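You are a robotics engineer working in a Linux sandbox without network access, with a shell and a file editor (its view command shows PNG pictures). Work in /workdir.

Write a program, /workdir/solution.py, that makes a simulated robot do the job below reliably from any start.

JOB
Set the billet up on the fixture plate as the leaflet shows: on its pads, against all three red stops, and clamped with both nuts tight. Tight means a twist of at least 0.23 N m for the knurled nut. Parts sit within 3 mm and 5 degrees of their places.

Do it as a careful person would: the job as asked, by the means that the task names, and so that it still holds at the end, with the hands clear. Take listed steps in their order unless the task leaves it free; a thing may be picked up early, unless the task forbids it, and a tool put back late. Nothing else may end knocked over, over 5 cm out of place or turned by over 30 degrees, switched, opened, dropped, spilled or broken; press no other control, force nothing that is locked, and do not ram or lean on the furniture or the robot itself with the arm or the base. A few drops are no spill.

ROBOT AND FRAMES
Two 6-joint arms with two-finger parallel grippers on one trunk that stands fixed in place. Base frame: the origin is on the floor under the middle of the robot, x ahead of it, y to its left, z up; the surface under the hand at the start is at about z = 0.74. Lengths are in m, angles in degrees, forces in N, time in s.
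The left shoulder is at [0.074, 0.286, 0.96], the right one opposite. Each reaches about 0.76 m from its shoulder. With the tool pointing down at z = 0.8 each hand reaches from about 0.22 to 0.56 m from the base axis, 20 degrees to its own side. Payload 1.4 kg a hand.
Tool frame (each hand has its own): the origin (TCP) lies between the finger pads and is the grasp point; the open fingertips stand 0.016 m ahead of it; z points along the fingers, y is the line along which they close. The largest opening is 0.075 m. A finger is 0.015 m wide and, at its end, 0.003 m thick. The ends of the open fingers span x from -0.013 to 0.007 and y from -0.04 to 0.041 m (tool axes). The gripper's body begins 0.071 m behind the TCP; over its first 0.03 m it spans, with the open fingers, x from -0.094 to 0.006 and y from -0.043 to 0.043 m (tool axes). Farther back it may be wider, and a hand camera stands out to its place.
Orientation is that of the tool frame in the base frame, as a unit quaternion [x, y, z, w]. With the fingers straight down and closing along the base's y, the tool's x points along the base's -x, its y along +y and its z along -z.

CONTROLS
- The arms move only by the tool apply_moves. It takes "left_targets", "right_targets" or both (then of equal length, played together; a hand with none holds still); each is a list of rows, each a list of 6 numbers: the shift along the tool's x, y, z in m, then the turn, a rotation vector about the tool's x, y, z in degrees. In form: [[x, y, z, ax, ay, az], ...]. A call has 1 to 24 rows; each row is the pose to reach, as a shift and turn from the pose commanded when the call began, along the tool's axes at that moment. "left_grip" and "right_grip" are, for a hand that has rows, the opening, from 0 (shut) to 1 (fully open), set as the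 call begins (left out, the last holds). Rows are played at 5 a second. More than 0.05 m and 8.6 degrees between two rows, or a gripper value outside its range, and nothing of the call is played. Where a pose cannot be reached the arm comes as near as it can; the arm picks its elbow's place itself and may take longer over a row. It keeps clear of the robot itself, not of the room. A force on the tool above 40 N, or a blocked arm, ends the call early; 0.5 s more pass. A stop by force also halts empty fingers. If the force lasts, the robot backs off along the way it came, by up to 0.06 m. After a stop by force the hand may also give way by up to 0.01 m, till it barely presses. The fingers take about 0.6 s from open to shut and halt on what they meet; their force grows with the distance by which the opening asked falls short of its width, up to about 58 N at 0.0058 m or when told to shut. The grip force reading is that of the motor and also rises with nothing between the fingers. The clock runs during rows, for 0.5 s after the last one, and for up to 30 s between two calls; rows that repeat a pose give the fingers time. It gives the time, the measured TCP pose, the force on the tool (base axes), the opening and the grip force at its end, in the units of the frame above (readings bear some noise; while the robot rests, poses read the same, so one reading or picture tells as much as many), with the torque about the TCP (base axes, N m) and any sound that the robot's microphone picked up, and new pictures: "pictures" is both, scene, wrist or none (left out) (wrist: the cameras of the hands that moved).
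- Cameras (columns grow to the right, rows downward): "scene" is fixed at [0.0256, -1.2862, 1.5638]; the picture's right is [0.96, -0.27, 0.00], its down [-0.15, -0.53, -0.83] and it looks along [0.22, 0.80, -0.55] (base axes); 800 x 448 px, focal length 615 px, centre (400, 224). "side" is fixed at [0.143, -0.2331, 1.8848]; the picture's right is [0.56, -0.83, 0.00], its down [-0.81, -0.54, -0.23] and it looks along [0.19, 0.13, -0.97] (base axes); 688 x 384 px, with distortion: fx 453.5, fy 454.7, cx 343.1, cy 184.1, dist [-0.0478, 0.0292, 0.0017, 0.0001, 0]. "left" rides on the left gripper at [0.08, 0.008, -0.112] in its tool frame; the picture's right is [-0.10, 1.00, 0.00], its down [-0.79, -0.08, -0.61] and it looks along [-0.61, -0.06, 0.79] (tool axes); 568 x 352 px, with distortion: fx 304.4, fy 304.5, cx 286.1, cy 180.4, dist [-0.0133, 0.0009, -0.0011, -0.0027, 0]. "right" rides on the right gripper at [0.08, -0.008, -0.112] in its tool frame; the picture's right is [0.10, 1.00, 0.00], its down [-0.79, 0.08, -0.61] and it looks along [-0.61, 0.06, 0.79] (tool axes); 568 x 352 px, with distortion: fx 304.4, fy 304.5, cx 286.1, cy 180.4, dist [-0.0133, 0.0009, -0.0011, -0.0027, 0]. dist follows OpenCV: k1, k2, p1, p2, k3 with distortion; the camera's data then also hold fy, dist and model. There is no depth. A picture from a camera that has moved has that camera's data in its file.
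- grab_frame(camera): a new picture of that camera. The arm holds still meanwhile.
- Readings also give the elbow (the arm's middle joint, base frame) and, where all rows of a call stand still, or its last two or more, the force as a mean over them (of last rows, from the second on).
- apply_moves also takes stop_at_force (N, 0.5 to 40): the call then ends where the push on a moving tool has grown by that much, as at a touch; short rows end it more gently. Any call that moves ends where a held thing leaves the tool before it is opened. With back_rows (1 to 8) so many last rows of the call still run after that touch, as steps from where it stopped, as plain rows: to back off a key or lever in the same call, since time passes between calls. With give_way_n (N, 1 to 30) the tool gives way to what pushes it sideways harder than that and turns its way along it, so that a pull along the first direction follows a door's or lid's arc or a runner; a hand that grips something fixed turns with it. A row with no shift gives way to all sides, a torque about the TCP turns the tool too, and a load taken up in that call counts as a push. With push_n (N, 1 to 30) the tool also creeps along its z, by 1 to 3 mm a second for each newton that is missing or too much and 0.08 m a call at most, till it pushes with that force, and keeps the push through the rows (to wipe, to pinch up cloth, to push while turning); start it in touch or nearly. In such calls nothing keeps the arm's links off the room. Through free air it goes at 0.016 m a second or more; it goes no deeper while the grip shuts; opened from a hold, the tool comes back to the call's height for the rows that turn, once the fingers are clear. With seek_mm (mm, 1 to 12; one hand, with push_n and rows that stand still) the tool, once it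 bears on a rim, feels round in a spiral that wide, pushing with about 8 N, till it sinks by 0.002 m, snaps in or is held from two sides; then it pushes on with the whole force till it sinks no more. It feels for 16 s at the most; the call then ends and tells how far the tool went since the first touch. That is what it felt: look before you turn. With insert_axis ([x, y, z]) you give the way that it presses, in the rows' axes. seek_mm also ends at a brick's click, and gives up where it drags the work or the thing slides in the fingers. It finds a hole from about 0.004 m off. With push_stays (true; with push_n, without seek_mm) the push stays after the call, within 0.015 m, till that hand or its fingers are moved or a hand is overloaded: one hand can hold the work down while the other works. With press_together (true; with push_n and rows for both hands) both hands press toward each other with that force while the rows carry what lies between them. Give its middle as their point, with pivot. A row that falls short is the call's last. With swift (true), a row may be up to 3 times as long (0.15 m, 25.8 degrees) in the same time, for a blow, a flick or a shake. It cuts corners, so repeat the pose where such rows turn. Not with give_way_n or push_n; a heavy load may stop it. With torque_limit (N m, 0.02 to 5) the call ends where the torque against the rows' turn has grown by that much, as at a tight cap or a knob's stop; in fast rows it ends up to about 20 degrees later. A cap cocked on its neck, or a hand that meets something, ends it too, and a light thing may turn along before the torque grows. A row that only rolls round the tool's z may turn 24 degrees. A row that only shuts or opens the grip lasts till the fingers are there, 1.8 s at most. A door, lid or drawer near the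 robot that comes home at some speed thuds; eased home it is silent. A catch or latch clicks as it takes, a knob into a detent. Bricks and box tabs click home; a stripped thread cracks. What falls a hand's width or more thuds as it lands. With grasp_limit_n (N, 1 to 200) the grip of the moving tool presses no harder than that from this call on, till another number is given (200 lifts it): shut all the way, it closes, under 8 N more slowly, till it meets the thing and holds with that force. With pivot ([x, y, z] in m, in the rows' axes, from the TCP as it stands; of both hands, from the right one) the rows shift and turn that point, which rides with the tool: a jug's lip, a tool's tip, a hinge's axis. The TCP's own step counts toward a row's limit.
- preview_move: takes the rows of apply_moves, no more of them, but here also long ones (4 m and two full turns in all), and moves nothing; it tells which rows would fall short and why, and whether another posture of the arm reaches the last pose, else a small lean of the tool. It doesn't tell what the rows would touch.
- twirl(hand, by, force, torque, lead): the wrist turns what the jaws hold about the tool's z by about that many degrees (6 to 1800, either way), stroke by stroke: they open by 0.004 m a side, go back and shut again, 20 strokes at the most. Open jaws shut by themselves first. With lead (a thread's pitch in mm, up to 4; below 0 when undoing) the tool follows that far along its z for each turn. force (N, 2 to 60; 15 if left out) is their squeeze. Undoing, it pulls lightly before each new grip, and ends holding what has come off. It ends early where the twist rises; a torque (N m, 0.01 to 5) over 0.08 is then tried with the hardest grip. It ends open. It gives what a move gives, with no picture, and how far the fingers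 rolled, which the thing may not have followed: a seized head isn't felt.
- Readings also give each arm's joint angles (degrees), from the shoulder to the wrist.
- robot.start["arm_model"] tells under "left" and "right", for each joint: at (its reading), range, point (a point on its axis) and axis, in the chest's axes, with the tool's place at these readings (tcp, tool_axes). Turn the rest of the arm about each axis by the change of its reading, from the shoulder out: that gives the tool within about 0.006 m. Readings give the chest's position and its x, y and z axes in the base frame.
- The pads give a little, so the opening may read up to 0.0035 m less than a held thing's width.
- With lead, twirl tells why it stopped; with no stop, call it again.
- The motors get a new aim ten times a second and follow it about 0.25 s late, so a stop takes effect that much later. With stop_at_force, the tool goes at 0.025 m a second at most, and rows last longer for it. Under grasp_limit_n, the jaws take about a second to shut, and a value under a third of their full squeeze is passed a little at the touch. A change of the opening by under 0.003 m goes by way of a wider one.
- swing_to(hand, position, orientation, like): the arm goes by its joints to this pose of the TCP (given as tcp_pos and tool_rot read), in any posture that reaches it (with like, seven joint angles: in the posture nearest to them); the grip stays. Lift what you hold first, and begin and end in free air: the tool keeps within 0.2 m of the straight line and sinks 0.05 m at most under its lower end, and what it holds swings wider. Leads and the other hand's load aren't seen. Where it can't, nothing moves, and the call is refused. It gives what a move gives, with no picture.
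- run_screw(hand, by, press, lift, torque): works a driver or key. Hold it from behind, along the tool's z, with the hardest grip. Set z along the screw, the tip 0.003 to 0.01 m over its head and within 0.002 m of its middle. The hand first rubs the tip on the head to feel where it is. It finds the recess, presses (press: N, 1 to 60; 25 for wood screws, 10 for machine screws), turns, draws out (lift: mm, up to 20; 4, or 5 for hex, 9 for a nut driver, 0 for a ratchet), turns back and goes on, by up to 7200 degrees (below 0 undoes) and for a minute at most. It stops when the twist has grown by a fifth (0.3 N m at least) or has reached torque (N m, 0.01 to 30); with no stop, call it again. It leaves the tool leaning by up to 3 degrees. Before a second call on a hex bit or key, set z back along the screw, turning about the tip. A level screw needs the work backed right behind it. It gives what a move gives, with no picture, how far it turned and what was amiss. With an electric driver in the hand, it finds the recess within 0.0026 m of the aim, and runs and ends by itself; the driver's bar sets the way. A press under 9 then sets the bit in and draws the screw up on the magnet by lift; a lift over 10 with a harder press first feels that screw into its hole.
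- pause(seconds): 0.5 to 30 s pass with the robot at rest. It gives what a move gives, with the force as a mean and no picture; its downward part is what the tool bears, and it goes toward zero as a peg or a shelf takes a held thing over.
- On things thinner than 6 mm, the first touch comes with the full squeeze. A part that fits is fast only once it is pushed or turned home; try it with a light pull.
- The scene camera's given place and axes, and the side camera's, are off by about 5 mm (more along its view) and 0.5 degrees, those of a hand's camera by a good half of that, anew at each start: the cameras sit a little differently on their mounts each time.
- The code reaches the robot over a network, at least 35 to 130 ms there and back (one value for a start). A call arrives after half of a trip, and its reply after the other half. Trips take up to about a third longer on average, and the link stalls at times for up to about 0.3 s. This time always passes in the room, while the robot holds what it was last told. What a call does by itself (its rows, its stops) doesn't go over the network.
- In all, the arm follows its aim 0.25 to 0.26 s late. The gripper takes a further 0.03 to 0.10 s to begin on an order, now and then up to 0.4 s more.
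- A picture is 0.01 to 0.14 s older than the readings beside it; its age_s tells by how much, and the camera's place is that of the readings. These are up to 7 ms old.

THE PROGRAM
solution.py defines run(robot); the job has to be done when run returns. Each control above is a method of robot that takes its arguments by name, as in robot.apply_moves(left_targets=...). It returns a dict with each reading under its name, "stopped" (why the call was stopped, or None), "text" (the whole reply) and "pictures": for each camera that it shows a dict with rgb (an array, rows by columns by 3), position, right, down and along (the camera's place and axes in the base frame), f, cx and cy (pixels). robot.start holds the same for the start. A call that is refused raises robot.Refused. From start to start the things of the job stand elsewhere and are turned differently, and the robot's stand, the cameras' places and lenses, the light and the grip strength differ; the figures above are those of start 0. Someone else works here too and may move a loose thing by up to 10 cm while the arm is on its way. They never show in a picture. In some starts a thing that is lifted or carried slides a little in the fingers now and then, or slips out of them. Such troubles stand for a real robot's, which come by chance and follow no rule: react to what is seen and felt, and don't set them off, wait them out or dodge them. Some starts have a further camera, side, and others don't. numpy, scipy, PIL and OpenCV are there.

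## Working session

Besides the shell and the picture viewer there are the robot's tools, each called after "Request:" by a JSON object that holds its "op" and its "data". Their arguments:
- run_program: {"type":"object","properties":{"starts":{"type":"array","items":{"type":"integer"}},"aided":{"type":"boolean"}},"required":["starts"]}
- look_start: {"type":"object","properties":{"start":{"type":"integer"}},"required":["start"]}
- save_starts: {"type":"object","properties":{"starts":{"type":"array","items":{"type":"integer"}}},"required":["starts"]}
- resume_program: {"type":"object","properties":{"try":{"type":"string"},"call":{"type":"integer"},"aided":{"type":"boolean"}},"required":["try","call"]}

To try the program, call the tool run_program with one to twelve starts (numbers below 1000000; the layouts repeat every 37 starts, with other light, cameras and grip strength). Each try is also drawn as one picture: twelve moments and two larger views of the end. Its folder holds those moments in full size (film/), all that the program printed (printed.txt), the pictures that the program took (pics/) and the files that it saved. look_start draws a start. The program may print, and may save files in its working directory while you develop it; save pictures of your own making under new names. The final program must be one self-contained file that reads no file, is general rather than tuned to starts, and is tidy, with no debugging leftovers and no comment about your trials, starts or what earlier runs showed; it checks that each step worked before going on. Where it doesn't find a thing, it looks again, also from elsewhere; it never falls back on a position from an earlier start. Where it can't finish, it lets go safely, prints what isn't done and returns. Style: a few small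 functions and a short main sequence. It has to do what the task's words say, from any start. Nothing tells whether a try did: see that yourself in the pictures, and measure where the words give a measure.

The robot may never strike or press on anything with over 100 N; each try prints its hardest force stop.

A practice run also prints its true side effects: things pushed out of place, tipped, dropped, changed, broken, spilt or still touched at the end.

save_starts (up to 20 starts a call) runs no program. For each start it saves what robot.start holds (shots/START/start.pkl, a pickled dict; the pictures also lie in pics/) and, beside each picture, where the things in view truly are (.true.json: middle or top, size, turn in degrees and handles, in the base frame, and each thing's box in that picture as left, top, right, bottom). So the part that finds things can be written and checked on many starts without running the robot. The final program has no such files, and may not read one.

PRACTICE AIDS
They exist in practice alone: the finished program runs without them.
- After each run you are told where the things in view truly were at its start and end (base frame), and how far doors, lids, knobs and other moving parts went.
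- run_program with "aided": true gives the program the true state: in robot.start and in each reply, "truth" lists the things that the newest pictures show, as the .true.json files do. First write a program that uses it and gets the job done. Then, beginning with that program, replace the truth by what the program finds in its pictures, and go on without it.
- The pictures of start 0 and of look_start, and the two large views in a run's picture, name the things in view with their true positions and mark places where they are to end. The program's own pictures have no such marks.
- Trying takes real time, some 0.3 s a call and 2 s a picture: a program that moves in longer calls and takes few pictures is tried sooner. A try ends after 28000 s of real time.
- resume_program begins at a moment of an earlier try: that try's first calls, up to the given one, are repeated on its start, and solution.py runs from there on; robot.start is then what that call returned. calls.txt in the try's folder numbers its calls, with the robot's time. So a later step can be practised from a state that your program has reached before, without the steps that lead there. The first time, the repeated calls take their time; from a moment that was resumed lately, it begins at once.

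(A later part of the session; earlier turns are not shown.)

```bash
cd /workdir && cat src/h_plan.py src/i_bench.py src/j_move.py
```

```text
# ---------------------------------------------------------------- planning grasps

GRIP, TIP_CORNERS = np.array([0.0015, 0, 0.012]), np.array([[0.0065, 0, 0.016], [-0.0045, 0, 0.014]])
FINGER_SKIN = np.concatenate([solid.skin(0.006) for solid in FINGERS[1]])
BODY_SKIN = np.concatenate([solid.skin(0.016) for solid in PALM + [CAMERA]])
GAP = 0.016


def hand_points(opening):
    finger = FINGER_SKIN + [0, opening / 2, 0]
    return np.concatenate([finger, finger * [1, -1, 1]])


class Heights:
    """A map of how high the bodies stand, with each of the margins around them."""

    STEP, CORNER, MARGINS = 0.002, np.array([-0.2, -0.9]), np.array([0.002, 0.004, 0.006, 0.01, 0.016])

    def __init__(self, bodies):
        heights = np.full((600, 900), TABLE, np.float32)
        for solid, place in bodies:
            corners = apply(place, solid.corners)
            mask = np.zeros(heights.shape, np.uint8)
            cv2.fillConvexPoly(mask, cv2.convexHull(self.cells(corners)[:, ::-1].astype(np.int32)), 1)
            heights[mask > 0] = np.maximum(heights[mask > 0], corners[:, 2].max())
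        discs = (cv2.getStructuringElement(cv2.MORPH_ELLIPSE, (2 * round(m / self.STEP) + 1,) * 2) for m in self.MARGINS)
        self.maps = np.dstack([cv2.dilate(heights, disc) for disc in discs])

    def cells(self, points):
        return np.clip(np.round((points[:, :2] - self.CORNER) / self.STEP).astype(int), 0, [599, 899])

    def margin(self, points, over=0.0):
        """The widest margin with which all the points stay that far over everything; 0 if there is none."""
        i, j = self.cells(points).T
        return np.max(self.MARGINS * np.all(self.maps[i, j] < points[:, 2:] - over, axis=0))

    def clearance(self, tool, opening, over=0.001):
        return min(self.margin(apply(tool, hand_points(opening)), over), self.margin(apply(tool, BODY_SKIN), over + 0.002))


@functools.lru_cache(maxsize=20000)
def hold(kind, spin, tilt, along):
    """The tool's pose in the frame of a part that it grips."""
    axes = pointing(spin, tilt)
    tips = max(*((GRIP - TIP_CORNERS) @ axes[2]), 0.003)
    return pose([along / 1000, 0, kind.low + tips] - axes @ GRIP, axes)


class Grasp:
    """A pose of an arm's tool at a part, with the widest gap for which there is room; cost is None if it cannot be."""

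    def __init__(self, arm, tool, width, lift, heights):
        self.arm, self.tool, self.cost = arm, tool, None
        if tool[2, 2] < -0.3 and (room := arm.room(tool)) > 3 and arm.room(raised(tool, lift)) > 2:
            for gap, extra in ((GAP, 0), (GAP / 2, 3)):
                self.opening = min(width + gap, FULL_OPENING)
                if clearance := heights.clearance(tool, self.opening):
                    lean, roll = np.degrees(np.arccos(-tool[2, 2])), arm.joints(tool)[5]
                    self.cost = (lean / 25) ** 2 + (max(20 - room, 0) / 10) ** 2 + (roll / 100) ** 2 + (0.006 / clearance) ** 2 + extra
                    break


def grasps(arms, kind, place, heights, lift):
    """The best grasp of a part at this place, for each arm and way of holding it."""
    best, up = {}, place[2, :3]
    spins = (heading(up), heading(up) + 180) if kind.round and abs(up[2]) < 0.9 else kind.spins
    tilts = range(-55, 75, 5) if up[2] > 0.9 else range(-180, 180, 5)
    for way in itertools.product(arms, tilts, (0, 180) if kind is STRAP else (0,), kind.along):
        arm, tilt, flip, along = way
        for spin in spins:
            grasp = Grasp(arm, place @ hold(kind, spin + flip, tilt, along), kind.width, lift, heights)
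            if grasp.cost is not None:
                grasp.cost += 1.5 * (along != kind.along[0])
                if way not in best or grasp.cost < best[way].cost:
                    best[way] = grasp
    return best


def pickups(bench, thing):
    """The grasps of a thing where it is. The billet may be met a little askew: it lines up as the fingers shut."""
    heights, best = Heights(bench.bodies(thing)), {}
    for yaw, roll in itertools.product((0, -8, 8, -14, 14), (0, -6, 6, -11, 11)) if thing.kind is BILLET else [(0, 0)]:
        askew = moved(thing.place, thing.centre, np.r_[0, 0, 0, thing.place[:3, :3] @ [roll, 0, yaw]])
        for way, grasp in grasps(bench.arms, thing.kind, raised(askew, thing.kind.drop * (thing.place[2, 3] < TABLE + 0.01)), heights, 0.02).items():
            grasp.cost += (yaw / 7) ** 2 + (roll / 5) ** 2
            grasp.opening = FULL_OPENING if thing.kind is BILLET else grasp.opening
            if way not in best or grasp.cost < best[way].cost:
                best[way] = grasp
    return best


def rests(bench, thing):
    """Places where a part may be put down to be gripped anew, each with its cost."""
    kind, heights, spots = thing.kind, Heights(bench.bodies(thing)), []
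    ring = np.array([turn("z", a)[0] * r for a in range(0, 360, 15) for r in (0.01, 0.025, 0.035 if kind.round else 0.05)])
    grid = [np.array([x, y, TABLE]) for x in bench.plate[0, 3] + np.arange(-0.125, 0.16, 0.025) for y in np.arange(-0.45, 0.46, 0.025)]
    for spot in sorted(grid, key=lambda p: sum(np.linalg.norm(p - arm.base) ** 4 for arm in bench.arms)):
        if heights.margin(spot + ring, -0.001) >= 0.006 and all(np.linalg.norm(spot - other) > 0.09 for other in spots):
            spots.append(spot)
    turned = [pose(spot, turn("z", yaw)) for spot in spots[:8] for yaw in range(0, 360, 30)]
    places = [(6 if kind in PEGS else 3, place) for place in (turned[::12] if kind.round else turned)]
    if kind in PEGS:
        holes = [bench.plate @ seat for peg_kind in PEGS for seat in peg_kind.seats]
        places += [(3, hole) for hole in holes if heights.margin(raised(hole, 0.015)[None, :3, 3]) >= 0.01]
    if kind.round and thing.place[2, 2] < 0.9:
        places += [(3, postures(kind, spot, True)[0]) for spot in turned]
        places += [(5, postures(kind, raised(spot, 0.002) @ pose(rotation=turn("y", 20)), True)[0]) for spot in turned]
    return places


class Move:
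    """One carrying of a thing to a place; pick and put are the tool's poses on it at the two ends."""

    def __init__(self, thing, pick, place, put):
        self.thing, self.arm, self.origin, self.place = thing, pick.arm, thing.place, place
        self.pick, self.put = inv(thing.place) @ pick.tool, inv(raised(place, thing.kind.drop)) @ put.tool
        self.openings, self.last = (pick.opening, put.opening), False


def first_move(bench, thing, starts, seat, ends):
    """The first move on the cheapest route of a thing to a seat, straight or by way of rests."""
    kind, onward = thing.kind, {way: (grasp.cost, seat, grasp) for way, grasp in ends.items()}
    cheapest = lambda ways: min([(ways[w].cost + onward[w][0], w) for w in ways if w in onward], key=lambda c: c[0], default=(np.inf, None))
    if cheapest(starts)[0] > 9:
        heights = Heights(bench.bodies(thing))
        stops = [(cost, place, grasps(bench.arms, kind, raised(place, kind.drop), heights, 0.02)) for cost, place in rests(bench, thing)]
        for cost, place, ways in stops * 3:
            cost += cheapest(ways)[0]
            onward.update({w: (cost + g.cost, place, g) for w, g in ways.items() if cost + g.cost < onward.get(w, [np.inf])[0]})
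    cost, way = cheapest(starts)
    if way is None:
        return None
    note("plan", kind.name, way[0].side, way[1:], round(starts[way].cost, 1), round(cost, 1), "direct" if onward[way][1] is seat else np.round(onward[way][1][:3, [3, 2]].T, 2).tolist())
    return Move(thing, starts[way], *onward[way][1:])


def plan(bench, kind, seats, doubt):
    """Pairs the loose parts of a kind with the free seats, and gives the next move. `doubt` varies the choice."""
    things, random = bench.loose(kind), np.random.default_rng(doubt)
    starts = [pickups(bench, thing) for thing in things]
    for grasp in (grasp for ways in starts for grasp in ways.values()):
        grasp.cost += random.uniform(0, min(doubt, 4))
    near = lambda seat: next((thing for thing in things if thing.covers(seat[:3, 3], 0.004)), None)
    ends = [grasps(bench.arms, kind, raised(seat, kind.drop), Heights(bench.bodies(near(seat))), kind.entry + 0.008) for seat in seats]
    cost = lambda i, j: min([starts[i][way].cost + ends[j][way].cost for way in starts[i] if way in ends[j]], default=99)
    order = min(itertools.permutations(range(len(seats)), len(things)), key=lambda p: sum(cost(*pair) for pair in enumerate(p)))
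    for i, j in sorted(enumerate(order), key=lambda pair: (cost(*pair) < 9, cost(*pair))):
        if near(seats[j]) in (None, things[i]) and (move := first_move(bench, things[i], starts[i], seats[j], ends[j])):
            move.last = move.place is seats[j]
            return move
    raise Trouble(f"no way was found to carry the {kind.name}")


# ---------------------------------------------------------------- the bench and what is on it

TABLE_AREA = np.array([0.51, -0.06]), (0.39, 0.66)


class Bench:
    """The arms, and what is known of the things before them."""

    def __init__(self, robot):
        self.arms = [Arm(robot, side) for side in ("right", "left")]
        self.things = [Thing(TRUNK, pose())]

    def of(self, *kinds):
        return [thing for thing in self.things if thing.kind in kinds]

    def loose(self, kind):
        return [thing for thing in self.of(kind) if not thing.seated]

    def free_seats(self, kind):
        seats = [self.plate @ seat for seat in kind.seats]
        return [seat for seat in seats if not any(thing.seated and thing.covers(seat[:3, 3]) for thing in self.of(kind))]

    @property
    def plate(self):
        return self.of(PLATE)[0].place

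    def bodies(self, without=None):
        return [(solid, thing.place) for thing in self.things if thing is not without for solid in thing.kind.shape]

    def blockers(self, point, kind):
        """The bodies that may hide a part of this kind at this point."""
        near = [thing for thing in self.things if thing.kind is not kind and thing.covers(point, 0.07)]
        return [(solid, thing.place) for thing in near for solid in thing.kind.shape]

    def support(self, kind, point, lying):
        """The height on which a part at this point rests."""
        seats = [self.plate @ seat for other in (PEGS if kind in PEGS else [kind] * (kind in STEPS)) for seat in other.seats]
        seats = [(seat, 0.005) for seat in seats]
        seats += [(holder.place @ seat, 0.014) for holder in self.of(RACK if kind in PEGS else STAND if kind is WASHER else None) for seat in holder.kind.seats]
        for seat, reach in seats:
            if not lying and np.linalg.norm(seat[:2, 3] - point[:2]) < reach:
                return seat[2, 3]
        under = [thing for thing in self.of(PLATE, RACK, STAND, BILLET) if thing.covers(point, -0.002) and kind in STEPS and thing.kind is not kind]
        return max([PLATE_TOP if thing.kind is PLATE else thing.place[2, 3] + thing.kind.height for thing in under], default=TABLE)


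def candidates(bench, kind, views, centre, half, count, on_plate=False):
    """What looks like this kind in the views around `centre` and is no other known thing; the best first."""
    found = []
    others = [thing for thing in bench.things if (thing.kind is not kind or thing.seated)
              and not (thing.kind in (RACK, STAND) and kind.round) and not (on_plate and thing.kind in (PLATE, BILLET))]
    for (lying, colour, size, height), level in itertools.product(SIGNS[kind], TABLE + np.arange(5 if on_plate else 2) * 0.02):
        for strength, patch in patches(views, colour, size, np.r_[centre[:2], level + height], half, count):
            point = patch[:3, 3]
            support = bench.support(kind, point, lying)
            places = postures(kind, pose([*point[:2], support], patch[:3, :3]), lying)
            if abs(support - level) < 0.012 and not any(thing.covers(point, 0.003) for thing in others):
                if seeing := best_views(views, kind, places[0]):
                    fits = [measure(kind, place, seeing, 0.007, blockers=bench.blockers(point, kind) * kind.round) for place in places]
                    place, scores = max(fits, key=lambda f: f[1].mean())
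                    found.append(Thing(kind, place, strength * scores.mean()))
    return sorted(found, key=lambda thing: -thing.score)


def take_stock(bench, kind, views, centre, half, on_plate=False):
    """Brings what is known of one kind up to date with these views."""
    wanted = len(bench.free_seats(kind)) if kind in STEPS else 1
    known = bench.loose(kind)
    for thing in known:
        if seeing := best_views(views, kind, thing.place):
            thing.score = min(thing.score, 0.7 * measure(kind, thing.place, seeing, 0.008, blockers=bench.blockers(thing.centre, kind))[1].max())
    found = candidates(bench, kind, views, centre, half, wanted + (8 if kind.round else 2), on_plate) if wanted else []
    bench.things = [thing for thing in bench.things if thing not in known]
    for thing in sorted(known + found, key=lambda t: -t.score):
        if len(bench.loose(kind)) < wanted and thing.score > 0.25 and not any(other.covers(thing.centre, 0.006) for other in bench.loose(kind)):
            bench.things.append(thing)


# ---------------------------------------------------------------- moving about and looking

SIGHT = np.array([-0.34, 0, 0.94])  # in the tool frame: the camera's best line of sight past the fingers
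RINGS = ((0.24, -7, (-50, -15, 20, 55)), (0.31, 4, (40, 0, -40)), (0.38, 15, (-50, -15, 20, 55)), (0.45, 27, (35, 0, -35)))


def travel(bench, arm, end, heights, cargo=np.zeros((0, 3))):
    """Takes the tool up, across and down to a pose, as low as is safe. `cargo`: points of what it holds."""
    for other in bench.arms:
        if other is not arm and not other.parked and end is not arm.home:
            travel(bench, other, other.home, heights)
    points, start, best = np.concatenate([hand_points(arm.reading("opening")), BODY_SKIN, cargo]), arm.target, (-1, None)
    for height, pulled_in in itertools.product((0.8, 0.83, 0.86, 0.89, 0.93, 0.97), (False, True)):
        stops = [arm.within_reach(raised(tool, max(z - tool[2, 3], 0))) for tool, z in ((start, max(height, min(end[2, 3], 0.93))), (end, height))]
        if pulled_in:
            stops.insert(1, arm.polar(-np.sign(arm.base[1]) * heading(start[:3, 3] + end[:3, 3] - 2 * arm.base), 0.36, height, 0))
        path = stops[:1] + [tool for a, b in zip(stops, stops[1:]) for tool in arm.arc(a, b)]
        margin = min(heights.margin(apply(tool, points), 0.018) for tool in path)
        best = max(best, (margin, path), key=lambda b: b[0])
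        if margin == Heights.MARGINS[-1]:
            break
    path, arm.parked = best[1], False
    if not ((path[0][2, 3] < start[2, 3] + 0.002 or arm.line(path[0], 0.02)) and arm.glide(path[1:])
            and (path[-1][2, 3] < end[2, 3] + 0.002 or arm.line(end, 0.02))):
        raise Trouble(f"the {arm.side} arm was stopped on its way: {arm.reply['stopped'] or 'out of reach'}")
    arm.parked = end is arm.home


def viewpoint(arms, point, heights, used, nearest):
    """The best arm and pose for seeing the point near and unhidden, from another side than the eyes in `used`."""
    sights, choices = [(point - eye) / np.linalg.norm(point - eye) for eye in used], []
    for yaw, pitch in itertools.product(range(0, 360, 15), range(-30, 50, 10)):
        axes = pointing(yaw, pitch)
        apart = min([np.linalg.norm(axes @ SIGHT - sight) for sight in sights], default=1)
        for arm, distance in itertools.product(arms, nearest + np.array([0, 0.04, 0.09, 0.15, 0.23])):
            cost = distance / 0.06 + 4 * (1 + axes[2] @ SIGHT) + 5 * max(0.7 - apart, 0) + abs(wrap(yaw - heading(point - arm.base))) / 90
            choices.append((cost, arm, pose(point - axes @ (distance * SIGHT + arm.mount[:3, 3]), axes)))
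    for _, arm, tool in sorted(choices, key=lambda c: c[0]):
        if arm.room(tool) > 3 and heights.clearance(tool, FULL_OPENING, 0.03) > 0.012:
            if heights.margin(np.linspace(point, (tool @ arm.mount)[:3, 3], 40)[6:], -0.004):
                return arm, tool
    raise Trouble("there is no place to look from")


def look_at(bench, arms, point, nearest, count=1, used=()):
    """Takes close pictures of a point from different sides."""
    heights, views = Heights(bench.bodies()), []
    for _ in range(count):
        arm, tool = viewpoint(arms, point, heights, [*used, *(view.eye for view in views)], nearest)
        travel(bench, arm, tool, heights)
        views.append(arm.look())
    return views


def scan(bench):
    """Pictures of all the table, from high over it."""
    views = []
    for arm in bench.arms:
        arm.swing(raised(arm.target, max(0.97 - arm.target[2, 3], 0)))
        arm.swing(arm.home)
    for arm in bench.arms:
        for radius, pitch, angles in RINGS:
            for inward in angles:
                arm.swing(arm.polar(inward, radius, 0.97, pitch))
                views.append(arm.look())
        arm.swing(arm.home)
        arm.parked = True
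    return views


def circle_plate(arm, centre, count):
    """Pictures of the plate with the arm in varied postures."""
    random, views = np.random.default_rng(2), []
    while len(views) < count:
        yaw = heading(centre - arm.base) + (-1) ** len(views) * random.uniform(20, 100)
        axes = pointing(yaw, random.uniform(-35, 45), random.uniform(-15, 15))
        tool = pose(centre + axes @ (SIGHT * random.uniform(0.19, 0.3) / min(axes[2] @ SIGHT, -0.1) - arm.mount[:3, 3]), axes)
        hand = apply(tool, np.vstack([BODY_SKIN, np.zeros(3)]))
        if arm.room(tool) > 3 and axes[2] @ SIGHT < -0.6 and hand[:, 2].min() > 0.885 and hand[:, 0].min() > 0.15 and hand[:, 0].max() < centre[0] + 0.17:
            arm.swing(tool)
            views.append(arm.look())
    arm.swing(arm.home)
    return views


def get_bearings(bench, views):
    """Finds the plate and calibrates the arms on it; gives all the views with their true poses."""
    guesses = {view: guess_plate(view) for view in views}
    plate = max(guesses.values(), key=lambda guess: guess[0])[1]
    for arm in bench.arms:
        own = [view for view in views if view.arm is arm]
        arm.table, arm.tips = table_colour(own), find_fingertips(own, arm.mount)
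        extra = circle_plate(arm, plate[:3, 3], 7)
        guesses.update({view: guess_plate(view) for view in extra})
        for view in sorted(own + extra, key=lambda v: -guesses[v][0])[:8]:
            arm.sight(view, guesses[view][1], (0.008, 0.006, 0.003), (0.03, 6))
        if len(arm.sightings) < 3:
            raise Trouble("the fixture plate was not found")
    plate = calibrate(bench.arms, plate)
    for arm in bench.arms:
        arm.sightings = []
    for view in guesses:
        view.arm.sight(view.arm.locate(view), plate, (0.008, 0.004), (0.005, 1))
    bench.things.append(Thing(PLATE, calibrate(bench.arms, plate)))
    return [view.arm.locate(view) for view in guesses]


def survey(bench):
    """Finds the plate, the leaflet, the holders and the parts."""
    views = get_bearings(bench, scan(bench))
    bench.things.append(find_leaflet(views, bench.plate))
    for kind in SIGNS:
        take_stock(bench, kind, views, *TABLE_AREA)


def search(bench, kind, point=None):
    """Looks for missing parts: around the point, then wider, then over all the table."""
    def complete(least):
        return sum(thing.score > least for thing in bench.loose(kind)) >= len(bench.free_seats(kind))

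    views = []
    for offsets in ([(0, 0)] * 3, [(-0.08, 0), (0, 0.11), (0.08, 0), (0, -0.11)]) if point is not None else ():
        for offset in offsets:
            views += look_at(bench, bench.arms, np.r_[point[:2] + offset, PLATE_TOP + 0.03], 0.26, used=[view.eye for view in views[-2:]])
        for other in (RACK, STAND, kind):
            take_stock(bench, other, views, point, (0.18, 0.2), other is kind)
        note("search", len(views), [(round(t.score, 2), np.round(t.centre, 3), round(t.place[2, 2], 1)) for t in bench.loose(kind)])
        if complete(0.55):
            return
    views += scan(bench)
    for other in (RACK, STAND, kind):
        take_stock(bench, other, views, *TABLE_AREA, other is kind)
    note("search all", [(round(t.score, 2), np.round(t.centre, 3), round(t.place[2, 2], 1)) for t in bench.loose(kind)])
```

```bash
cd /workdir && cat src/k_do.py src/x_dev.py mk.py tmp/r1.py lg.py prep.py
```

```text
# ---------------------------------------------------------------- picking and placing

NUDGES = [(0, 0), (0, 0), (1, 0), (-1, 0), (0, 0), (2, 0), (-2, 0), (0, 0.8), (0, -0.8), (3.2, 0), (-3.2, 0), (4.5, 0), (-4.5, 0)]


def like(kind, place, earlier):
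    """The same place, with a symmetric part turned about its own axis to match an earlier place."""
    spins = range(360) if kind.round else kind.spins
    return max((place @ pose(rotation=turn("z", spin)) for spin in spins), key=lambda p: np.trace(p[:3, :3].T @ earlier[:3, :3]))


def study(bench, arms, thing, used=()):
    """Close views of a thing; a long one is seen from farther and from two sides."""
    return look_at(bench, arms, thing.centre, *((0.17, 1) if thing.kind.round else (0.27, 2)), used)


def refine(bench, thing, views):
    """Corrects a thing's place from views, of which the last has to show it there."""
    place, scores = measure(thing.kind, thing.place, views, 0.005, blockers=bench.blockers(thing.centre, thing.kind))
    note("refine", np.round(scores, 2), np.round(1000 * (place - thing.place)[:3, 3], 1), arm=views[-1].arm, kind=thing.kind, place=place)
    if scores[-1] < 0.45:
        raise Trouble(f"the {thing.kind.name} is no longer where it was")
    thing.place = place


def approach(bench, move):
    """Brings the open hand over the part, and finds that again. Gives the views, or None if it lies otherwise than planned."""
    arm, thing = move.arm, move.thing
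    hover = lambda: arm.within_reach(raised(thing.place @ move.pick, 0.05))
    views = study(bench, [arm], thing, [(hover() @ arm.mount)[:3, 3]])
    travel(bench, arm, hover(), Heights(bench.bodies()))
    views.append(arm.look())
    found = candidates(bench, thing.kind, views, thing.centre, (0.024, 0.024), 2, bench.of(PLATE)[0].covers(thing.centre))
    note("approach", [(round(f.score, 2), np.round(1000 * (f.centre - thing.centre), 1)) for f in found[:2]])
    if found and found[0].score > 0.45:
        thing.place, thing.score = like(thing.kind, found[0].place, thing.place), found[0].score
    refine(bench, thing, views)
    change = untwist(inv(move.origin) @ thing.place)
    if np.linalg.norm(change[3:]) < 20 and Grasp(arm, thing.place @ move.pick, move.openings[0] - GAP, 0.02, Heights(bench.bodies(thing))).cost is not None:
        return views
    return None


def pick(bench, move, views):
    """Grips the part and lifts it a little; gives its pose in the tool frame."""
    arm, thing, kind = move.arm, move.thing, move.thing.kind
    tool = lambda: thing.place @ move.pick
    arm.line(arm.within_reach(raised(tool(), kind.height - kind.low + 0.014)), opening=move.openings[0])
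    arm.settle(arm.target, 0.002, 2)
    arm.line(tool(), 0.006)
    arm.settle(tool(), 0.0015, 3)
    refine(bench, thing, views + [arm.look()])
    arm.settle(tool(), 0.0012, 3)
    shift = apply(inv(arm.tool) @ tool(), GRIP) - GRIP
    arm.grip(0, grasp_limit_n=kind.squeeze)
    note("gripped", arm.reading("opening"), np.round(1000 * shift, 1), arm=arm)
    if not arm.holds(kind.width) or not arm.line(arm.within_reach(raised(arm.target, kind.entry + 0.014)), 0.006):
        raise Trouble(f"the {kind.name} was not picked up")
    return pose(shift * [1, 0, 1]) @ inv(move.put)


def on_plate(bench, view):
    """The shift that takes a place on the plate to where this view has it."""
    camera, plugs = sight_plate(view, bench.plate)
    note("plugs", plugs)
    return np.eye(4) if camera is None else view.pose @ inv(camera)


def line_up(bench, move, held):
    """Looks at the held part and the plate. Gives the part's pose in the tool frame and its place as this arm has it."""
    arm, kind = move.arm, move.thing.kind
    view = arm.look()
    if not arm.holds(kind.width):
        raise Trouble(f"the {kind.name} slipped out of the fingers")
    place = pose((on_plate(bench, view) @ move.place)[:3, 3], move.place[:3, :3])
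    seen, scores = measure(kind, view.tool @ held, [view], 0.005, (0.003,) * 3)
    note("line up", np.round(1000 * (place - move.place)[:3, 3], 1), np.round(scores, 2), np.round(1000 * (inv(view.tool) @ seen - held)[:3, 3], 1), arm=arm, kind=kind, place=seen, seat=place, before=view.tool @ held)
    return inv(view.tool) @ seen if scores[0] > 0.5 else held, place


def insert(bench, move, held):
    """Lowers the part into its hole or over its stud, trying again a little to the side where it does not go."""
    arm, kind = move.arm, move.thing.kind
    arm.settle(raised(move.place @ inv(held), kind.entry + 0.006), 0.002, 2)
    for ahead, aside in NUDGES:
        if ahead == aside == 0:
            held, place = line_up(bench, move, held)
        tool = place @ inv(held)
        tool[:3, 3] += 0.0015 * (ahead * np.cross(tool[:3, 1], UP) + aside * tool[:3, 1])
        miss = arm.settle(raised(tool, kind.entry + 0.003), 0.0007)
        arm.line(raised(tool, kind.drop - 0.004), 0.004)
        if not arm.holds(kind.width):
            raise Trouble(f"the {kind.name} slipped out of the fingers")
        note("insert", ahead, aside, round(1000 * miss, 1), np.round(1000 * (arm.tool @ held - place)[:3, 3], 1), np.round(arm.reading("contact_force")), arm=arm)
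        if start_thread(bench, move, tool, place) if kind is NUT else arm.tool[2, 3] - tool[2, 3] < kind.entry - 0.006:
            arm.settle(raised(tool, 0.006 if kind is NUT else kind.drop - 0.0005), 0.0012, 3)
            return
        arm.line(raised(tool, kind.entry + 0.006), 0.006)
    raise Trouble(f"the {kind.name} did not go to its place")


def set_billet(bench, move, held):
    """Sets the billet on its pads a little short of the stops, then slides it against them."""
    arm, toward = move.arm, bench.plate[:3, :3] @ [1, 1, 0]
    arm.settle(raised(move.place @ inv(held), BILLET.entry + 0.008), 0.002, 3)
    held, place = line_up(bench, move, held)
    at = lambda press, height: pose(press * toward + height * UP) @ place @ inv(held)
    arm.settle(at(-0.006, BILLET.entry + 0.006), 0.0015, 3)
    arm.line(at(-0.006, 0.003), 0.004)
    arm.settle(at(-0.005, 0.0015), 0.0015, 3)
    note("billet low", np.round(1000 * (arm.tool @ held - place)[:3, 3], 1), np.round(arm.reading("contact_force")), arm=arm)
    for press, height in ((0.02, -0.002), (0.02, -0.016), (0.005, -0.014)):
        arm.line(at(press, height), 0.003)
        note("billet", np.round(1000 * (arm.tool @ held - place)[:3, 3], 1), np.round(arm.reading("contact_force")), arm=arm)


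def set_down(arm, tool):
    """Lowers what the hand holds onto a level place."""
    arm.settle(raised(tool, 0.012), 0.002, 2)
    arm.line(raised(tool, -0.003), 0.004)
    arm.settle(raised(tool, -0.001), 0.0015, 3)


def let_go(arm, opening):
    arm.grip(opening)
    arm.line(arm.within_reach(raised(arm.tool, 0.05)), 0.008)


def check_seat(bench, move):
    """Looks whether the part has come to its place, and notes where it is."""
    thing = move.thing
    views = [move.arm.look()] if thing.kind.round else study(bench, [move.arm], thing)
    for view in views:
        view.pose = inv(on_plate(bench, view)) @ view.pose
    refine(bench, thing, views)
    miss = untwist(inv(move.place) @ thing.place)
    note("check", np.round(miss * [1e3, 1e3, 1e3, 1, 1, 1], 1))
    if move.last and np.abs(miss[:2]).max() < (0.002 if thing.kind is BILLET else 0.0026) and abs(miss[5]) < 3:
        thing.place, thing.seated = move.place, True


def carry(bench, move):
    """Takes one part to its seat or to a rest on the way there."""
    arm, thing, kind = move.arm, move.thing, move.thing.kind
    views = approach(bench, move)
    if views is None:
        return
    held = pick(bench, move, views)
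    cargo = apply(held, np.concatenate([solid.skin(0.008) for solid in kind.shape]))
    travel(bench, arm, arm.within_reach(raised(move.place @ inv(held), kind.entry + 0.018)), Heights(bench.bodies(thing)), cargo)
    if not bench.of(PLATE)[0].covers(move.place[:3, 3]):
        set_down(arm, raised(move.place, kind.drop) @ inv(held))
    else:
        (set_billet if kind is BILLET else insert)(bench, move, held)
    thing.place = raised(move.place, 0.006 * (kind is NUT and move.last))
    let_go(arm, move.openings[1])
    check_seat(bench, move)


def put_back(bench, move):
    """Frees the hand after a mishap: what it still holds goes back to where it came from."""
    arm, thing = move.arm, move.thing
    if arm.holds(thing.kind.width):
        tool, cargo = thing.place @ move.pick, apply(inv(move.put), np.concatenate([solid.skin(0.008) for solid in thing.kind.shape]))
        travel(bench, arm, arm.within_reach(raised(tool, 0.03)), Heights(bench.bodies(thing)), cargo)
        set_down(arm, tool)
    let_go(arm, max(move.openings[0], arm.reading("opening")))


def set_all(bench, kind):
    """Brings a part of this kind to each of its seats, looking and trying again after a mishap."""
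    mishaps = 0
    for _ in range(6 + 4 * len(kind.seats)):
        if not (seats := bench.free_seats(kind)):
            return
        checkpoint(bench)
        move = None
        try:
            if not bench.loose(kind):
                search(bench, kind)
            move = plan(bench, kind, seats, mishaps)
            carry(bench, move)
            if kind is NUT and move.thing.seated:
                tighten(bench, move.thing)
        except Trouble as trouble:
            note("TROUBLE", trouble)
            mishaps += 1
            if move is None:
                search(bench, kind)
                continue
            where = move.arm.tool[:3, 3]
            put_back(bench, move)
            move.thing.score = 0
            search(bench, kind, where)
    if bench.free_seats(kind):
        raise Trouble(f"a {kind.name} is not in its place")


# ---------------------------------------------------------------- the nuts

TIGHT = 0.5  # N m: twice what the job asks, as the joints' friction shows in the reading


def about(tool, axis, degrees):
    return moved(tool, axis, np.r_[np.zeros(5), degrees])


def strokes(arm, tool, axis, heights):
    """The poses through which the hand can turn a nut clockwise, around this one."""
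    free = lambda pose_: Grasp(arm, pose_, NUT.width, 0.01, heights).cost is not None
    back, ahead = (list(itertools.takewhile(free, (about(tool, axis, way * a) for a in range(5, 90, 5)))) for way in (1, -1))
    return back[::-1] + [tool] + ahead


def start_thread(bench, move, tool, place):
    """Turns the nut onto the end of the stud, and tries with a light pull whether it has taken."""
    arm = move.arm
    poses = strokes(arm, raised(tool, 0.001), place[:3, 3], Heights(bench.bodies(move.thing)))
    middle = min(range(len(poses)), key=lambda k: np.abs(poses[k] - tool).sum())
    arm.glide(poses[middle::-1])
    arm.glide(poses)
    low = arm.tool[2, 3]
    arm.line(raised(poses[-1], 0.022), 0.006)
    rise = arm.tool[2, 3] - low
    note("thread", 5 * len(poses), round(1000 * rise, 1), np.round(arm.reading("contact_force")), arm=arm)
    if rise > 0.006:
        arm.glide([raised(pose_, 0.016) for pose_ in poses[:middle:-1]] + [raised(tool, 0.016)])
        return False
    tool[:] = poses[-1]
    return True


def tighten(bench, nut):
    """Turns a nut down, stroke by stroke, until the twist has twice stopped the hand."""
    heights, axis = Heights(bench.bodies(nut)), nut.place[:3, 3]
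    choices = [(grasp, strokes(grasp.arm, grasp.tool, axis, heights)) for grasp in grasps(bench.arms, NUT, raised(nut.place, 0.002), heights, 0.01).values()]
    grasp, poses = max(choices, key=lambda c: len(c[1]) / (3 + c[0].cost))
    arm, stops, turned = grasp.arm, 0, 0
    travel(bench, arm, arm.within_reach(raised(grasp.tool, 0.04)), heights)
    shift = apply(on_plate(bench, arm.look()), axis) - axis
    poses = [pose(shift) @ tool for tool in poses]
    arm.line(pose(shift) @ grasp.tool, 0.006, opening=NUT.width + GAP)
    note("tighten", arm.side, round(np.degrees(np.arccos(-grasp.tool[2, 2]))), 5 * len(poses))
    while stops < 2 and turned < 3000:
        now = min(range(len(poses)), key=lambda k: np.abs(poses[k] - arm.tool).sum())
        arm.glide(poses[now::-1])
        arm.settle(poses[0], 0.0015, 3)
        arm.grip(0, grasp_limit_n=NUT.squeeze)
        if not arm.holds(NUT.width):
            break
        stops = 0 if arm.glide(poses, torque_limit=TIGHT) else stops + 1
        turned += 5 * len(poses) - 5
        note("stroke", turned, stops, np.round(1000 * (arm.tool - poses[-1])[:3, 3], 1), arm.reading("ft_torque"), arm.reading("opening"))
        arm.grip(NUT.width + GAP)
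    let_go(arm, NUT.width + GAP)
    note("tight", stops, turned)
    check_seat(bench, Move(nut, grasp, nut.place, grasp))


import pickle, time, base64, traceback
np.set_printoptions(precision=4, suppress=True, linewidth=200, legacy='1.25')
LOG=[]; DEV={'calls':0,'robot':None}
NAMES={'pad':'rest pad','stop':'stop pin','heel pillar':'heel pillar','billet':'flat billet','strap':'strap clamp','washer':'clamp washer','nut':'knurled nut'}
KINDS={k.name:k for k in (*STEPS,RACK,STAND,PLATE,LEAFLET,TRUNK)}
def note(*a,arm=None,**kw):
    if 'kind' in kw: kw['kind']=kw['kind'].name
    line=f"{DEV['calls']} "+' '.join(map(str,a))
    LOG.append(dict(kw,line=line,call=DEV['calls'],tool=None if arm is None else arm.tool))
    open('notes.txt','a').write(line+'\n')
def log(**kw): LOG.append(dict(kw,call=DEV['calls']))
class Spy:
    def __init__(s,robot): s.r=robot; s.start=robot.start; s.Refused=robot.Refused
    def __getattr__(s,n):
        def f(**kw):
            DEV['calls']+=1; r=getattr(s.r,n)(**kw); DEV['last']=r
            odd=[l for l in r.get('text','').split('\n') if l.strip() and not l.startswith(('t:','left_','right_','chest','picture')) and 'pics/' not in l and 'joints allow' not in l]
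            if odd: note('CALL',' | '.join(odd)[:260])
            return r
        return f
_look=Arm.look
def look(self):
    v=_look(self); ok,j=cv2.imencode('.jpg',v.rgb,[cv2.IMWRITE_JPEG_QUALITY,97,cv2.IMWRITE_JPEG_SAMPLING_FACTOR,cv2.IMWRITE_JPEG_SAMPLING_FACTOR_444])
    LOG.append(dict(view=dict(png=j,lens=v.lens,pose=v.pose,tool=v.tool,q=v.q,opening=v.opening,side=self.side),call=DEV['calls'],truth=self.reply.get('truth')))
    return v
Arm.look=look
def checkpoint(bench,name=None):
    S=dict(arms=[{k:v for k,v in A.__dict__.items() if k not in('robot','sightings','reply')} for A in bench.arms],things=[{**t.__dict__,'kind':t.kind.name} for t in bench.things],call=DEV['calls'],extra={k:v for k,v in bench.__dict__.items() if k not in ('arms','things','views')})
    pickle.dump(S,open(f"state{DEV['calls']}.pkl",'wb')); note('--- checkpoint')
def restore(robot,blob):
    S=pickle.loads(base64.b64decode(blob)) if isinstance(blob,bytes) else blob; B=Bench.__new__(Bench); B.arms=[]; B.things=[]; DEV['calls']=S['call']; B.__dict__.update(S.get('extra',{}))
    for d in S['arms']:
        A=Arm.__new__(Arm); A.__dict__.update(d); A.robot=robot; A.sightings=[]; B.arms.append(A)
        if robot is not None: A.note(robot.start)
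    for d in S['things']:
        t=Thing.__new__(Thing); t.__dict__.update(d); t.kind=KINDS[d['kind']]; B.things.append(t)
    return B
def dump(): pickle.dump(LOG,open('log.pkl','wb'))
import sys,base64,glob
src=''.join(open(f).read() for f in sorted(glob.glob('src/[a-w]_*.py')))+open('src/x_dev.py').read()
if len(sys.argv)>2: src+='\nBLOB=%r\n'%base64.b64encode(open(sys.argv[2],'rb').read())
open('solution.py','w').write(src+'\n'+open(sys.argv[1]).read())
exec(compile(open('solution.py').read(),'solution.py','exec'),{})
def run(robot):
    robot=Spy(robot); t0=time.time()
    bench=restore(robot,BLOB) if 'BLOB' in globals() else Bench(robot)
    try:
        if not bench.of(PLATE):
            survey(bench)
            note('stock',[len(a.sightings) for a in bench.arms],*[t.kind.name[:3]+'%.2f'%t.score for t in bench.things[2:]])
        for kind in STEPS: set_all(bench,kind)
        for arm in bench.arms: travel(bench,arm,arm.home,Heights(bench.bodies()))
        print('done')
    except Exception as e:
        note('END',traceback.format_exc()); print(traceback.format_exc()[-300:] if not isinstance(e,Trouble) else e)
    checkpoint(bench); print(DEV['calls'],round(time.time()-t0),round(time.process_time())); dump()
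import sys,time,pickle,glob
for f in sorted(glob.glob('src/[a-w]_*.py'))+['src/x_dev.py']: exec(open(f).read())
from dev import load,sheet,overlay
def note(*a,**k): print(*a)
np.set_printoptions(precision=2,suppress=True,linewidth=220)
def views(run,B=None):
    L=load(f'runs/{run}/log.pkl'); V={}
    for l in L:
        if 'view' in l:
            d=l['view']; rgb=cv2.imdecode(d['png'],1); K=d['lens']; p=d['pose']
            v=View(dict(rgb=rgb,f=K[0,0],fy=K[1,1],cx=K[0,2],cy=K[1,2],right=p[:3,0],down=p[:3,1],along=p[:3,2],position=p[:3,3]))
            v.tool,v.q,v.opening,v.side,v.truth=d['tool'],d['q'],d['opening'],d['side'],l['truth']; V[l['call']]=v
            if B: v.arm=B.arms[v.side=='left']; v.arm.locate(v)
    return V,[l for l in L if 'line' in l]
def state(run,call):
    ns=sorted(int(f.split('state')[-1][:-4]) for f in glob.glob(f'runs/{run}/state*.pkl'))
    return restore(None,load(f'runs/{run}/state{max([n for n in ns if n<=call],default=ns[0])}.pkl'))
def pics(run,a,b,cols=3,scale=1,name='tmp/a.png'):
    V,N=views(run); ims=[]
    for c,v in V.items():
        if a<=c<=b:
            im=(255*(v.rgb/255)**.8).astype(np.uint8)
            for n in N:
                if n['call']==c and 'place' in n:
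                    for u,w in v.project(outline(KINDS[n['kind']].shape,n['place'],v,[])[0][::2]): cv2.circle(im,(round(u),round(w)),0,(0,255,255),-1)
            cv2.putText(im,str(c),(4,16),0,.6,(255,255,0),2); ims.append(im)
    sheet(ims,cols,name,scale)
import sys,time,pickle,glob
for f in ('a_geom','b_view','c_arm','d_shapes','e_fit','f_parts','g_find','h_plan','i_bench'): exec(open(f'src/{f}.py').read())
from dev import load,sheet,overlay
exec(open('src/x_exp.py').read())
np.set_printoptions(precision=2,suppress=True,linewidth=220)
STARTS=(100,101,111,120,125,128,134,146)
def survey(st,cal=True):
    L=load(glob.glob(f'runs/01[45]_start{st}/log.pkl')[0])
    class Rb: start=L[-1]
    B=Bench(Rb); arms=B.arms; V=[]; truth={}
    for l in L[:-1]:
        A=arms[l['side']=='left']; v=View(l['pictures'][A.side]); v.arm,v.q,v.opening,v.tag=A,l['q'],.075,l['tag']; V.append(A.locate(v))
        for t in l['truth']: truth[t['name'],tuple(t['centre'])]=t
    for A in arms: A.table=table_colour([v for v in V if v.arm is A and v.tag=='survey'])
    if cal:
        M,P=load(f'tmp/sv{st}.pkl')
        for A,m in zip(arms,M): A.model=m
        for v in V: v.arm.locate(v)
        B.things.append(Thing(PLATE,P))
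    return B,V,list(truth.values())
```

View /workdir/start0/pics/000_scene.png

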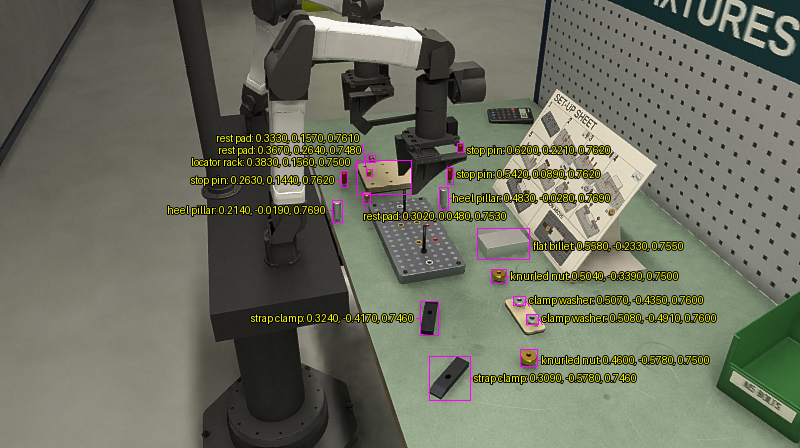

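View /workdir/tmp/a.png

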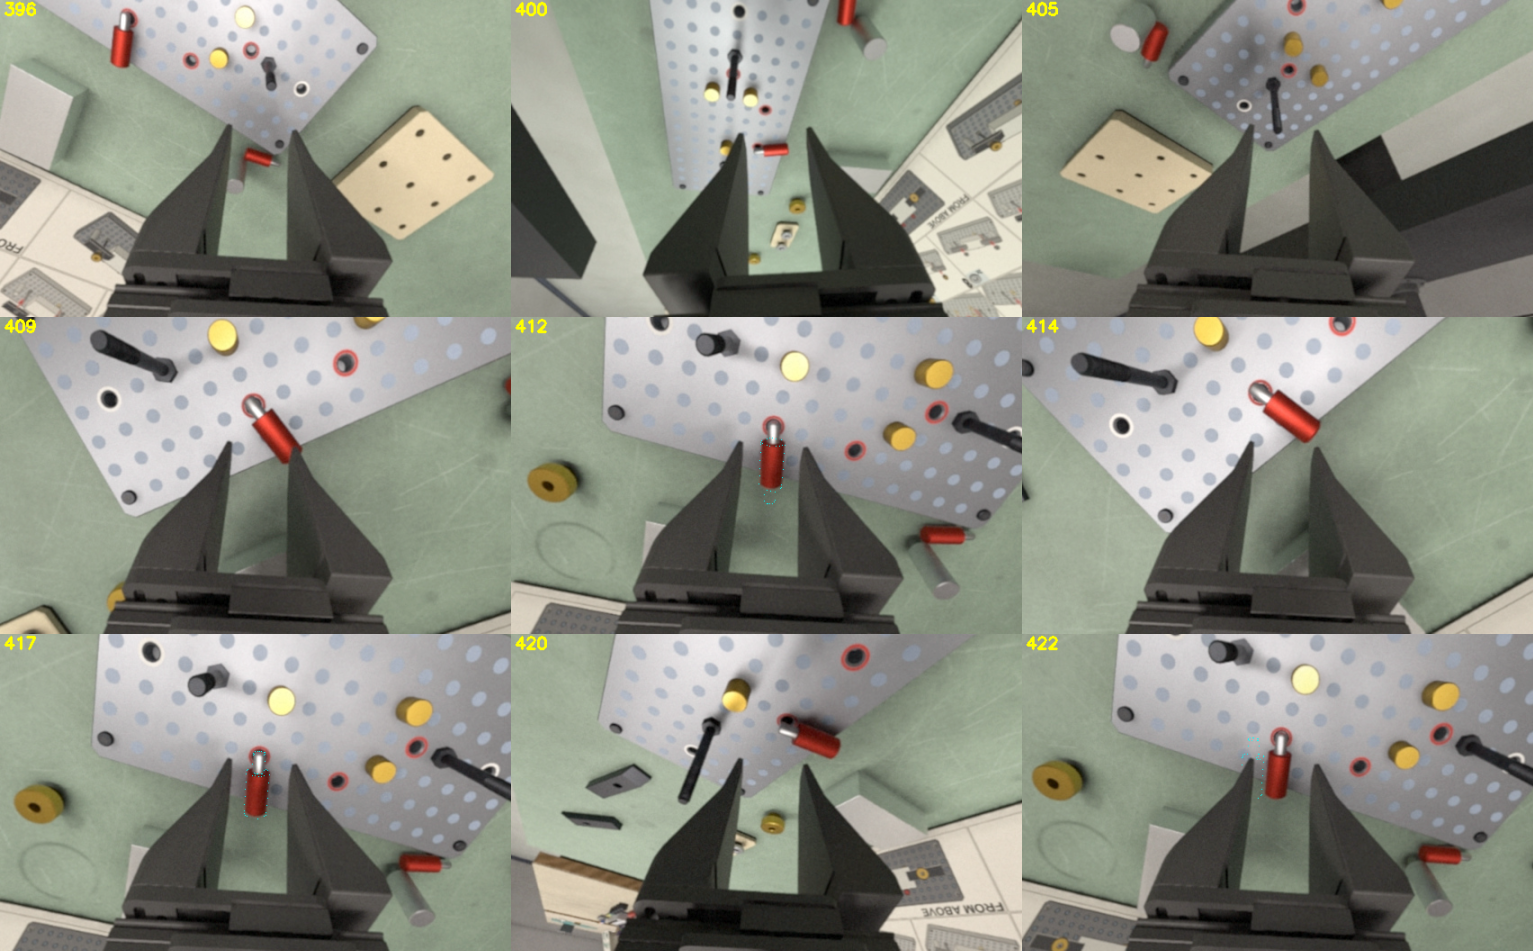

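```bash
cd /workdir && ls runs/022_start0 | head -30; for s in 0 4 9 17 20 26; do echo == $s; wc -l runs/022_start$s/notes.txt; tail -2 runs/022_start$s/notes.txt | cut -c1-200; done; sed -n 1,110p runs/022_start0/notes.txt | cut -c1-170
```

```text
calls.txt
film
film.png
log.pkl
notes.txt
pics
printed.txt
solution.py
state1054.pkl
state1116.pkl
state1178.pkl
state121.pkl
state150.pkl
state259.pkl
state369.pkl
state405.pkl
state412.pkl
state417.pkl
state422.pkl
state484.pkl
state546.pkl
state571.pkl
state619.pkl
state682.pkl
state744.pkl
state806.pkl
state868.pkl
state930.pkl
state94.pkl
state992.pkl
== 0
166 runs/022_start0/notes.txt

1178 --- checkpoint
== 4
320 runs/022_start4/notes.txt

1091 --- checkpoint
== 9
62 runs/022_start9/notes.txt
279 --- checkpoint
279 plan stop left (0, 0, 0) 0.1 0.6 direct
== 17
7 runs/022_start17/notes.txt
103 refine [2.09 1.61 1.61] [-0.2 -0.1 -0.5]
107 gripped 0.015 [-0.5  0.2 -0.8]
== 20
303 runs/022_start20/notes.txt

1708 --- checkpoint
== 26
45 runs/022_start26/notes.txt
465 search all [(1.26, array([0.399, 0.068, 0.754]), 1.0)]
465 --- checkpoint
94 stock [12, 12] lea0.75 rac1.39 was1.03 bil0.87 str1.61 str1.42 nut1.55 nut1.49 sto1.37 sto1.11 sto1.09 pad1.34 pad1.10 pad0.74 was1.11 was1.10 hee0.88 hee0.80
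94 --- checkpoint
94 plan pad right (0, 0, 0) 0.1 0.5 direct
98 approach [(1.43, array([-2.9,  3.4,  1.1])), (0.24, array([-0.1, 15.2, -5.7]))]
98 refine [1.55 1.81] [-0.1 -0.3  1. ]
104 refine [1.54 1.82 1.57] [-0.3 -0.2  0.6]
105 gripped 0.0149 [ 1.  -0.3 -0.5]
112 plugs 52
112 line up [-0.8  2.4 -0.9] [1.33] [-2.3  0.4 -1.4]
115 insert 0 0 0.6 [ 0.7  0.7 -1.5] [ 1. -1.  3.]
121 plugs 58
121 refine [1.95] [-0.1  0.  -0. ]
121 check [-0.1  0.  -0.   0.   0.   0. ]
121 --- checkpoint
121 plan pad left (5, 0, 0) 0.2 0.7 direct
128 approach [(1.4, array([ 0.5, -1.3,  0.6])), (0.72, array([3.8, 4.2, 8.1]))]
128 refine [1.79 1.8 ] [-0.  -0.   0.1]
134 refine [1.74 1.82 1.42] [-0.3  0.  -0.4]
135 gripped 0.0149 [0.8 0.3 0.2]
141 plugs 34
141 line up [-1.5 -0.1 -0.9] [1.37] [-1.5 -0.2 -0.9]
147 insert 0 0 3.6 [-0.8 -0.4  0.1] [ 0. -3.  3.]
150 plugs 43
150 refine [1.78] [ 0.2  0.8 -0. ]
150 check [ 0.2  0.8 -0.   0.   0.   0. ]
150 --- checkpoint
150 plan pad left (50, 0, 0) 3.2 7.3 direct
158 approach [(0.89, array([ 0.7, -1.2, -0.4])), (0.34, array([-0.1,  5.6,  5.5]))]
158 refine [0.89 1.22] [ 0.1  0.1 -0.5]
166 refine [0.71 1.3  1.22] [-0.7  1.  -0.5]
170 gripped 0.0149 [-3.3  1.4  1.8]
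178 plugs 26
178 line up [-2.  -2.7  0.6] [1.24] [ 0.1 -0.3  0. ]
184 insert 0 0 2.9 [ 4.5 -8.9 12.4] [-1.  3.  2.]
186 plugs 26
186 line up [-2.4 -2.8  0.9] [1.35] [-0.1 -0.1 -0.1]
192 insert 0 0 1.1 [ 5.9 -7.3 12.4] [-1.  2.  2.]
199 insert 1 0 1.9 [  5.8 -10.9  12.2] [-2.  2.  3.]
206 insert -1 0 0.5 [ 3.7 -4.9 12.5] [-2. -0.  2.]
208 plugs 29
208 line up [-2.7 -2.9  0.7] [1.28] [-0.4 -0.2 -0.3]
214 insert 0 0 1.0 [ 6.4 -8.4 13.3] [ 2. -1.  3.]
221 insert 2 0 1.5 [  5.7 -12.1  12.9] [-2.  2.  3.]
228 insert -2 0 2.1 [ 4.5 -4.1 13.4] [-1.  2.  2.]
233 insert 0 0.8 0.7 [ 6.6 -9.  12.9] [-1.  1.  3.]
240 insert 0 -0.8 2.8 [ 2.4 -9.7 13.2] [-2.  1.  1.]
247 insert 3.2 0 1.3 [  8.1 -11.5  13. ] [0. 1. 2.]
253 insert -3.2 0 0.7 [-1.4  2.9  1.4] [-1.  0.  1.]
259 plugs 40
259 refine [1.65] [-0.3  0.6 -0. ]
259 check [-0.3  0.6 -0.   0.   0.   0. ]
259 --- checkpoint
259 plan stop right (5, 0, 0) 0.2 0.4 direct
267 approach [(1.23, array([-2.6,  0.3,  2.8])), (0.15, array([ 16.3, -11.2, -14.5]))]
267 refine [2.   1.94] [-0.6  0.1  1.3]
274 refine [1.95 1.93 1.76] [-0.2 -0.   0.3]
276 gripped 0.0152 [ 0.  -0.8  0.2]
282 plugs 37
282 line up [ 0.   0.8 -1.3] [0.65] [-0.3  0.5 -0.2]
288 insert 0 0 1.0 [ 2.5  0.7 12.2] [ 1. -0.  7.]
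290 plugs 40
290 line up [-0.8 -0.  -1.1] [0.83] [ 2.1 -0.8  1.3]
296 insert 0 0 1.4 [ 1.7  0.5 10.8] [-1. -0.  6.]
303 insert 1 0 0.8 [ 1.8  0.6 10.6] [-0.  0.  9.]
310 insert -1 0 0.8 [ 1.   0.5 10.4] [-1.  1.  8.]
312 plugs 40
312 line up [-1.   0.7 -0.7] [0.94] [ 3.  -0.   1.7]
318 insert 0 0 1.4 [2.2 0.6 8.8] [-3. -1.  4.]
321 insert 2 0 0.7 [ 3.8  1.  11.6] [-2. -0.  4.]
328 insert -2 0 1.1 [-1.9 -0.9  8. ] [3. 1. 7.]
335 insert 0 0.8 1.6 [1.1 1.6 8.5] [ 0. -0. 10.]
342 insert 0 -0.8 1.5 [1.8 0.  8.9] [-1. -1.  5.]
349 insert 3.2 0 2.9 [ 5.7  1.4 11.8] [1. 1. 9.]
356 insert -3.2 0 1.0 [-3.8 -0.8  8.6] [ 0. -0.  6.]
363 insert 4.5 0 8.9 [28.4  8.3 -2.6] [1. 0. 6.]
369 plugs 57
369 refine [0.96] [ 0.5 -0.5  0. ]
369 check [ 0.5 -0.5  0.   0.   0.   0. ]
369 --- checkpoint
369 plan stop left (10, 0, 0) 0.6 1.3 direct
377 approach [(1.61, array([-1.9, -2.2, -2.3])), (0.21, array([ -0. ,   8.6, -14.5]))]
377 refine [2.08 1.86] [ 0.2  0.2 -0.9]
384 refine [2.11 1.92 1.79] [-0.2 -0.1 -0.8]
388 gripped 0.0149 [0.7 0.6 1.4]
391 CALL left joints allow a turn about the tool's z of: [80.0, -150.0] | heard: thud | stopped in row 11 (left hand): the held thing left the tool; the commanded pose is
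391 TROUBLE the left arm was stopped on its way: stopped in row 11 (left hand): the held thing left the tool; the commanded pose is now the measured one
405 search 3 [(1.47, array([ 0.461, -0.006,  0.748]), 0.0), (1.34, array([ 0.424, -0.185,  0.773]), 0.0)]
405 --- checkpoint
405 plan stop right (85, 0, 0) 0.3 12.0 [[0.21, 0.13, 0.75], [1.0, 0.0, 0.0]]
412 approach [(1.26, array([12.8,  3.3, -0.2])), (0.6, array([-1.9,  0.2, 14.5]))]
412 refine [2.02 1.44] [ 0.1 -0.  -0.2]
412 --- checkpoint
412 plan stop right (-95, 0, 0) 0.5 13.1 [[0.24, -0.25, 0.75], [-0.0, -1.0, 0.0]]
417 approach [(1.33, array([-12.5,  -3. ,   0.1])), (0.38, array([-15.3,  -3.5,  14.9]))]
417 refine [1.79 1.66] [-0.1  0.  -0.4]
417 --- checkpoint
417 plan stop right (85, 0, 0) 0.3 12.0 [[0.21, 0.13, 0.75], [1.0, 0.0, 0.0]]
422 approach [(1.2, array([ 18.9, -18. , -24.1])), (0.96, array([-0.3, -0.1,  0.6]))]
422 refine [2.13 1.25] [-2.6  0.9  1.4]
422 --- checkpoint
422 TROUBLE no way was found to carry the stop
484 search all [(1.15, array([ 0.461, -0.006,  0.748]), 0.0), (1.12, array([ 0.44 , -0.201,  0.749]), 0.0)]
484 --- checkpoint
484 TROUBLE no way was found to carry the stop
546 search all [(1.17, array([ 0.425, -0.187,  0.773]), 0.0), (1.16, array([ 0.463, -0.006,  0.748]), 0.0)]
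546 --- checkpoint
546 plan stop right (95, 0, 0) 0.5 12.7 [[0.24, -0.0, 0.75], [0.0, 1.0, 0.0]]
552 approach [(1.24, array([-1.5,  1.7, -0. ])), (0.67, array([ 14.8,   8.7, -24.9]))]
552 refine [1.8  1.58] [ 0.1 -0.1 -0.2]
558 refine [1.74 1.62 1.45] [-0.1  0.5  0.2]
```

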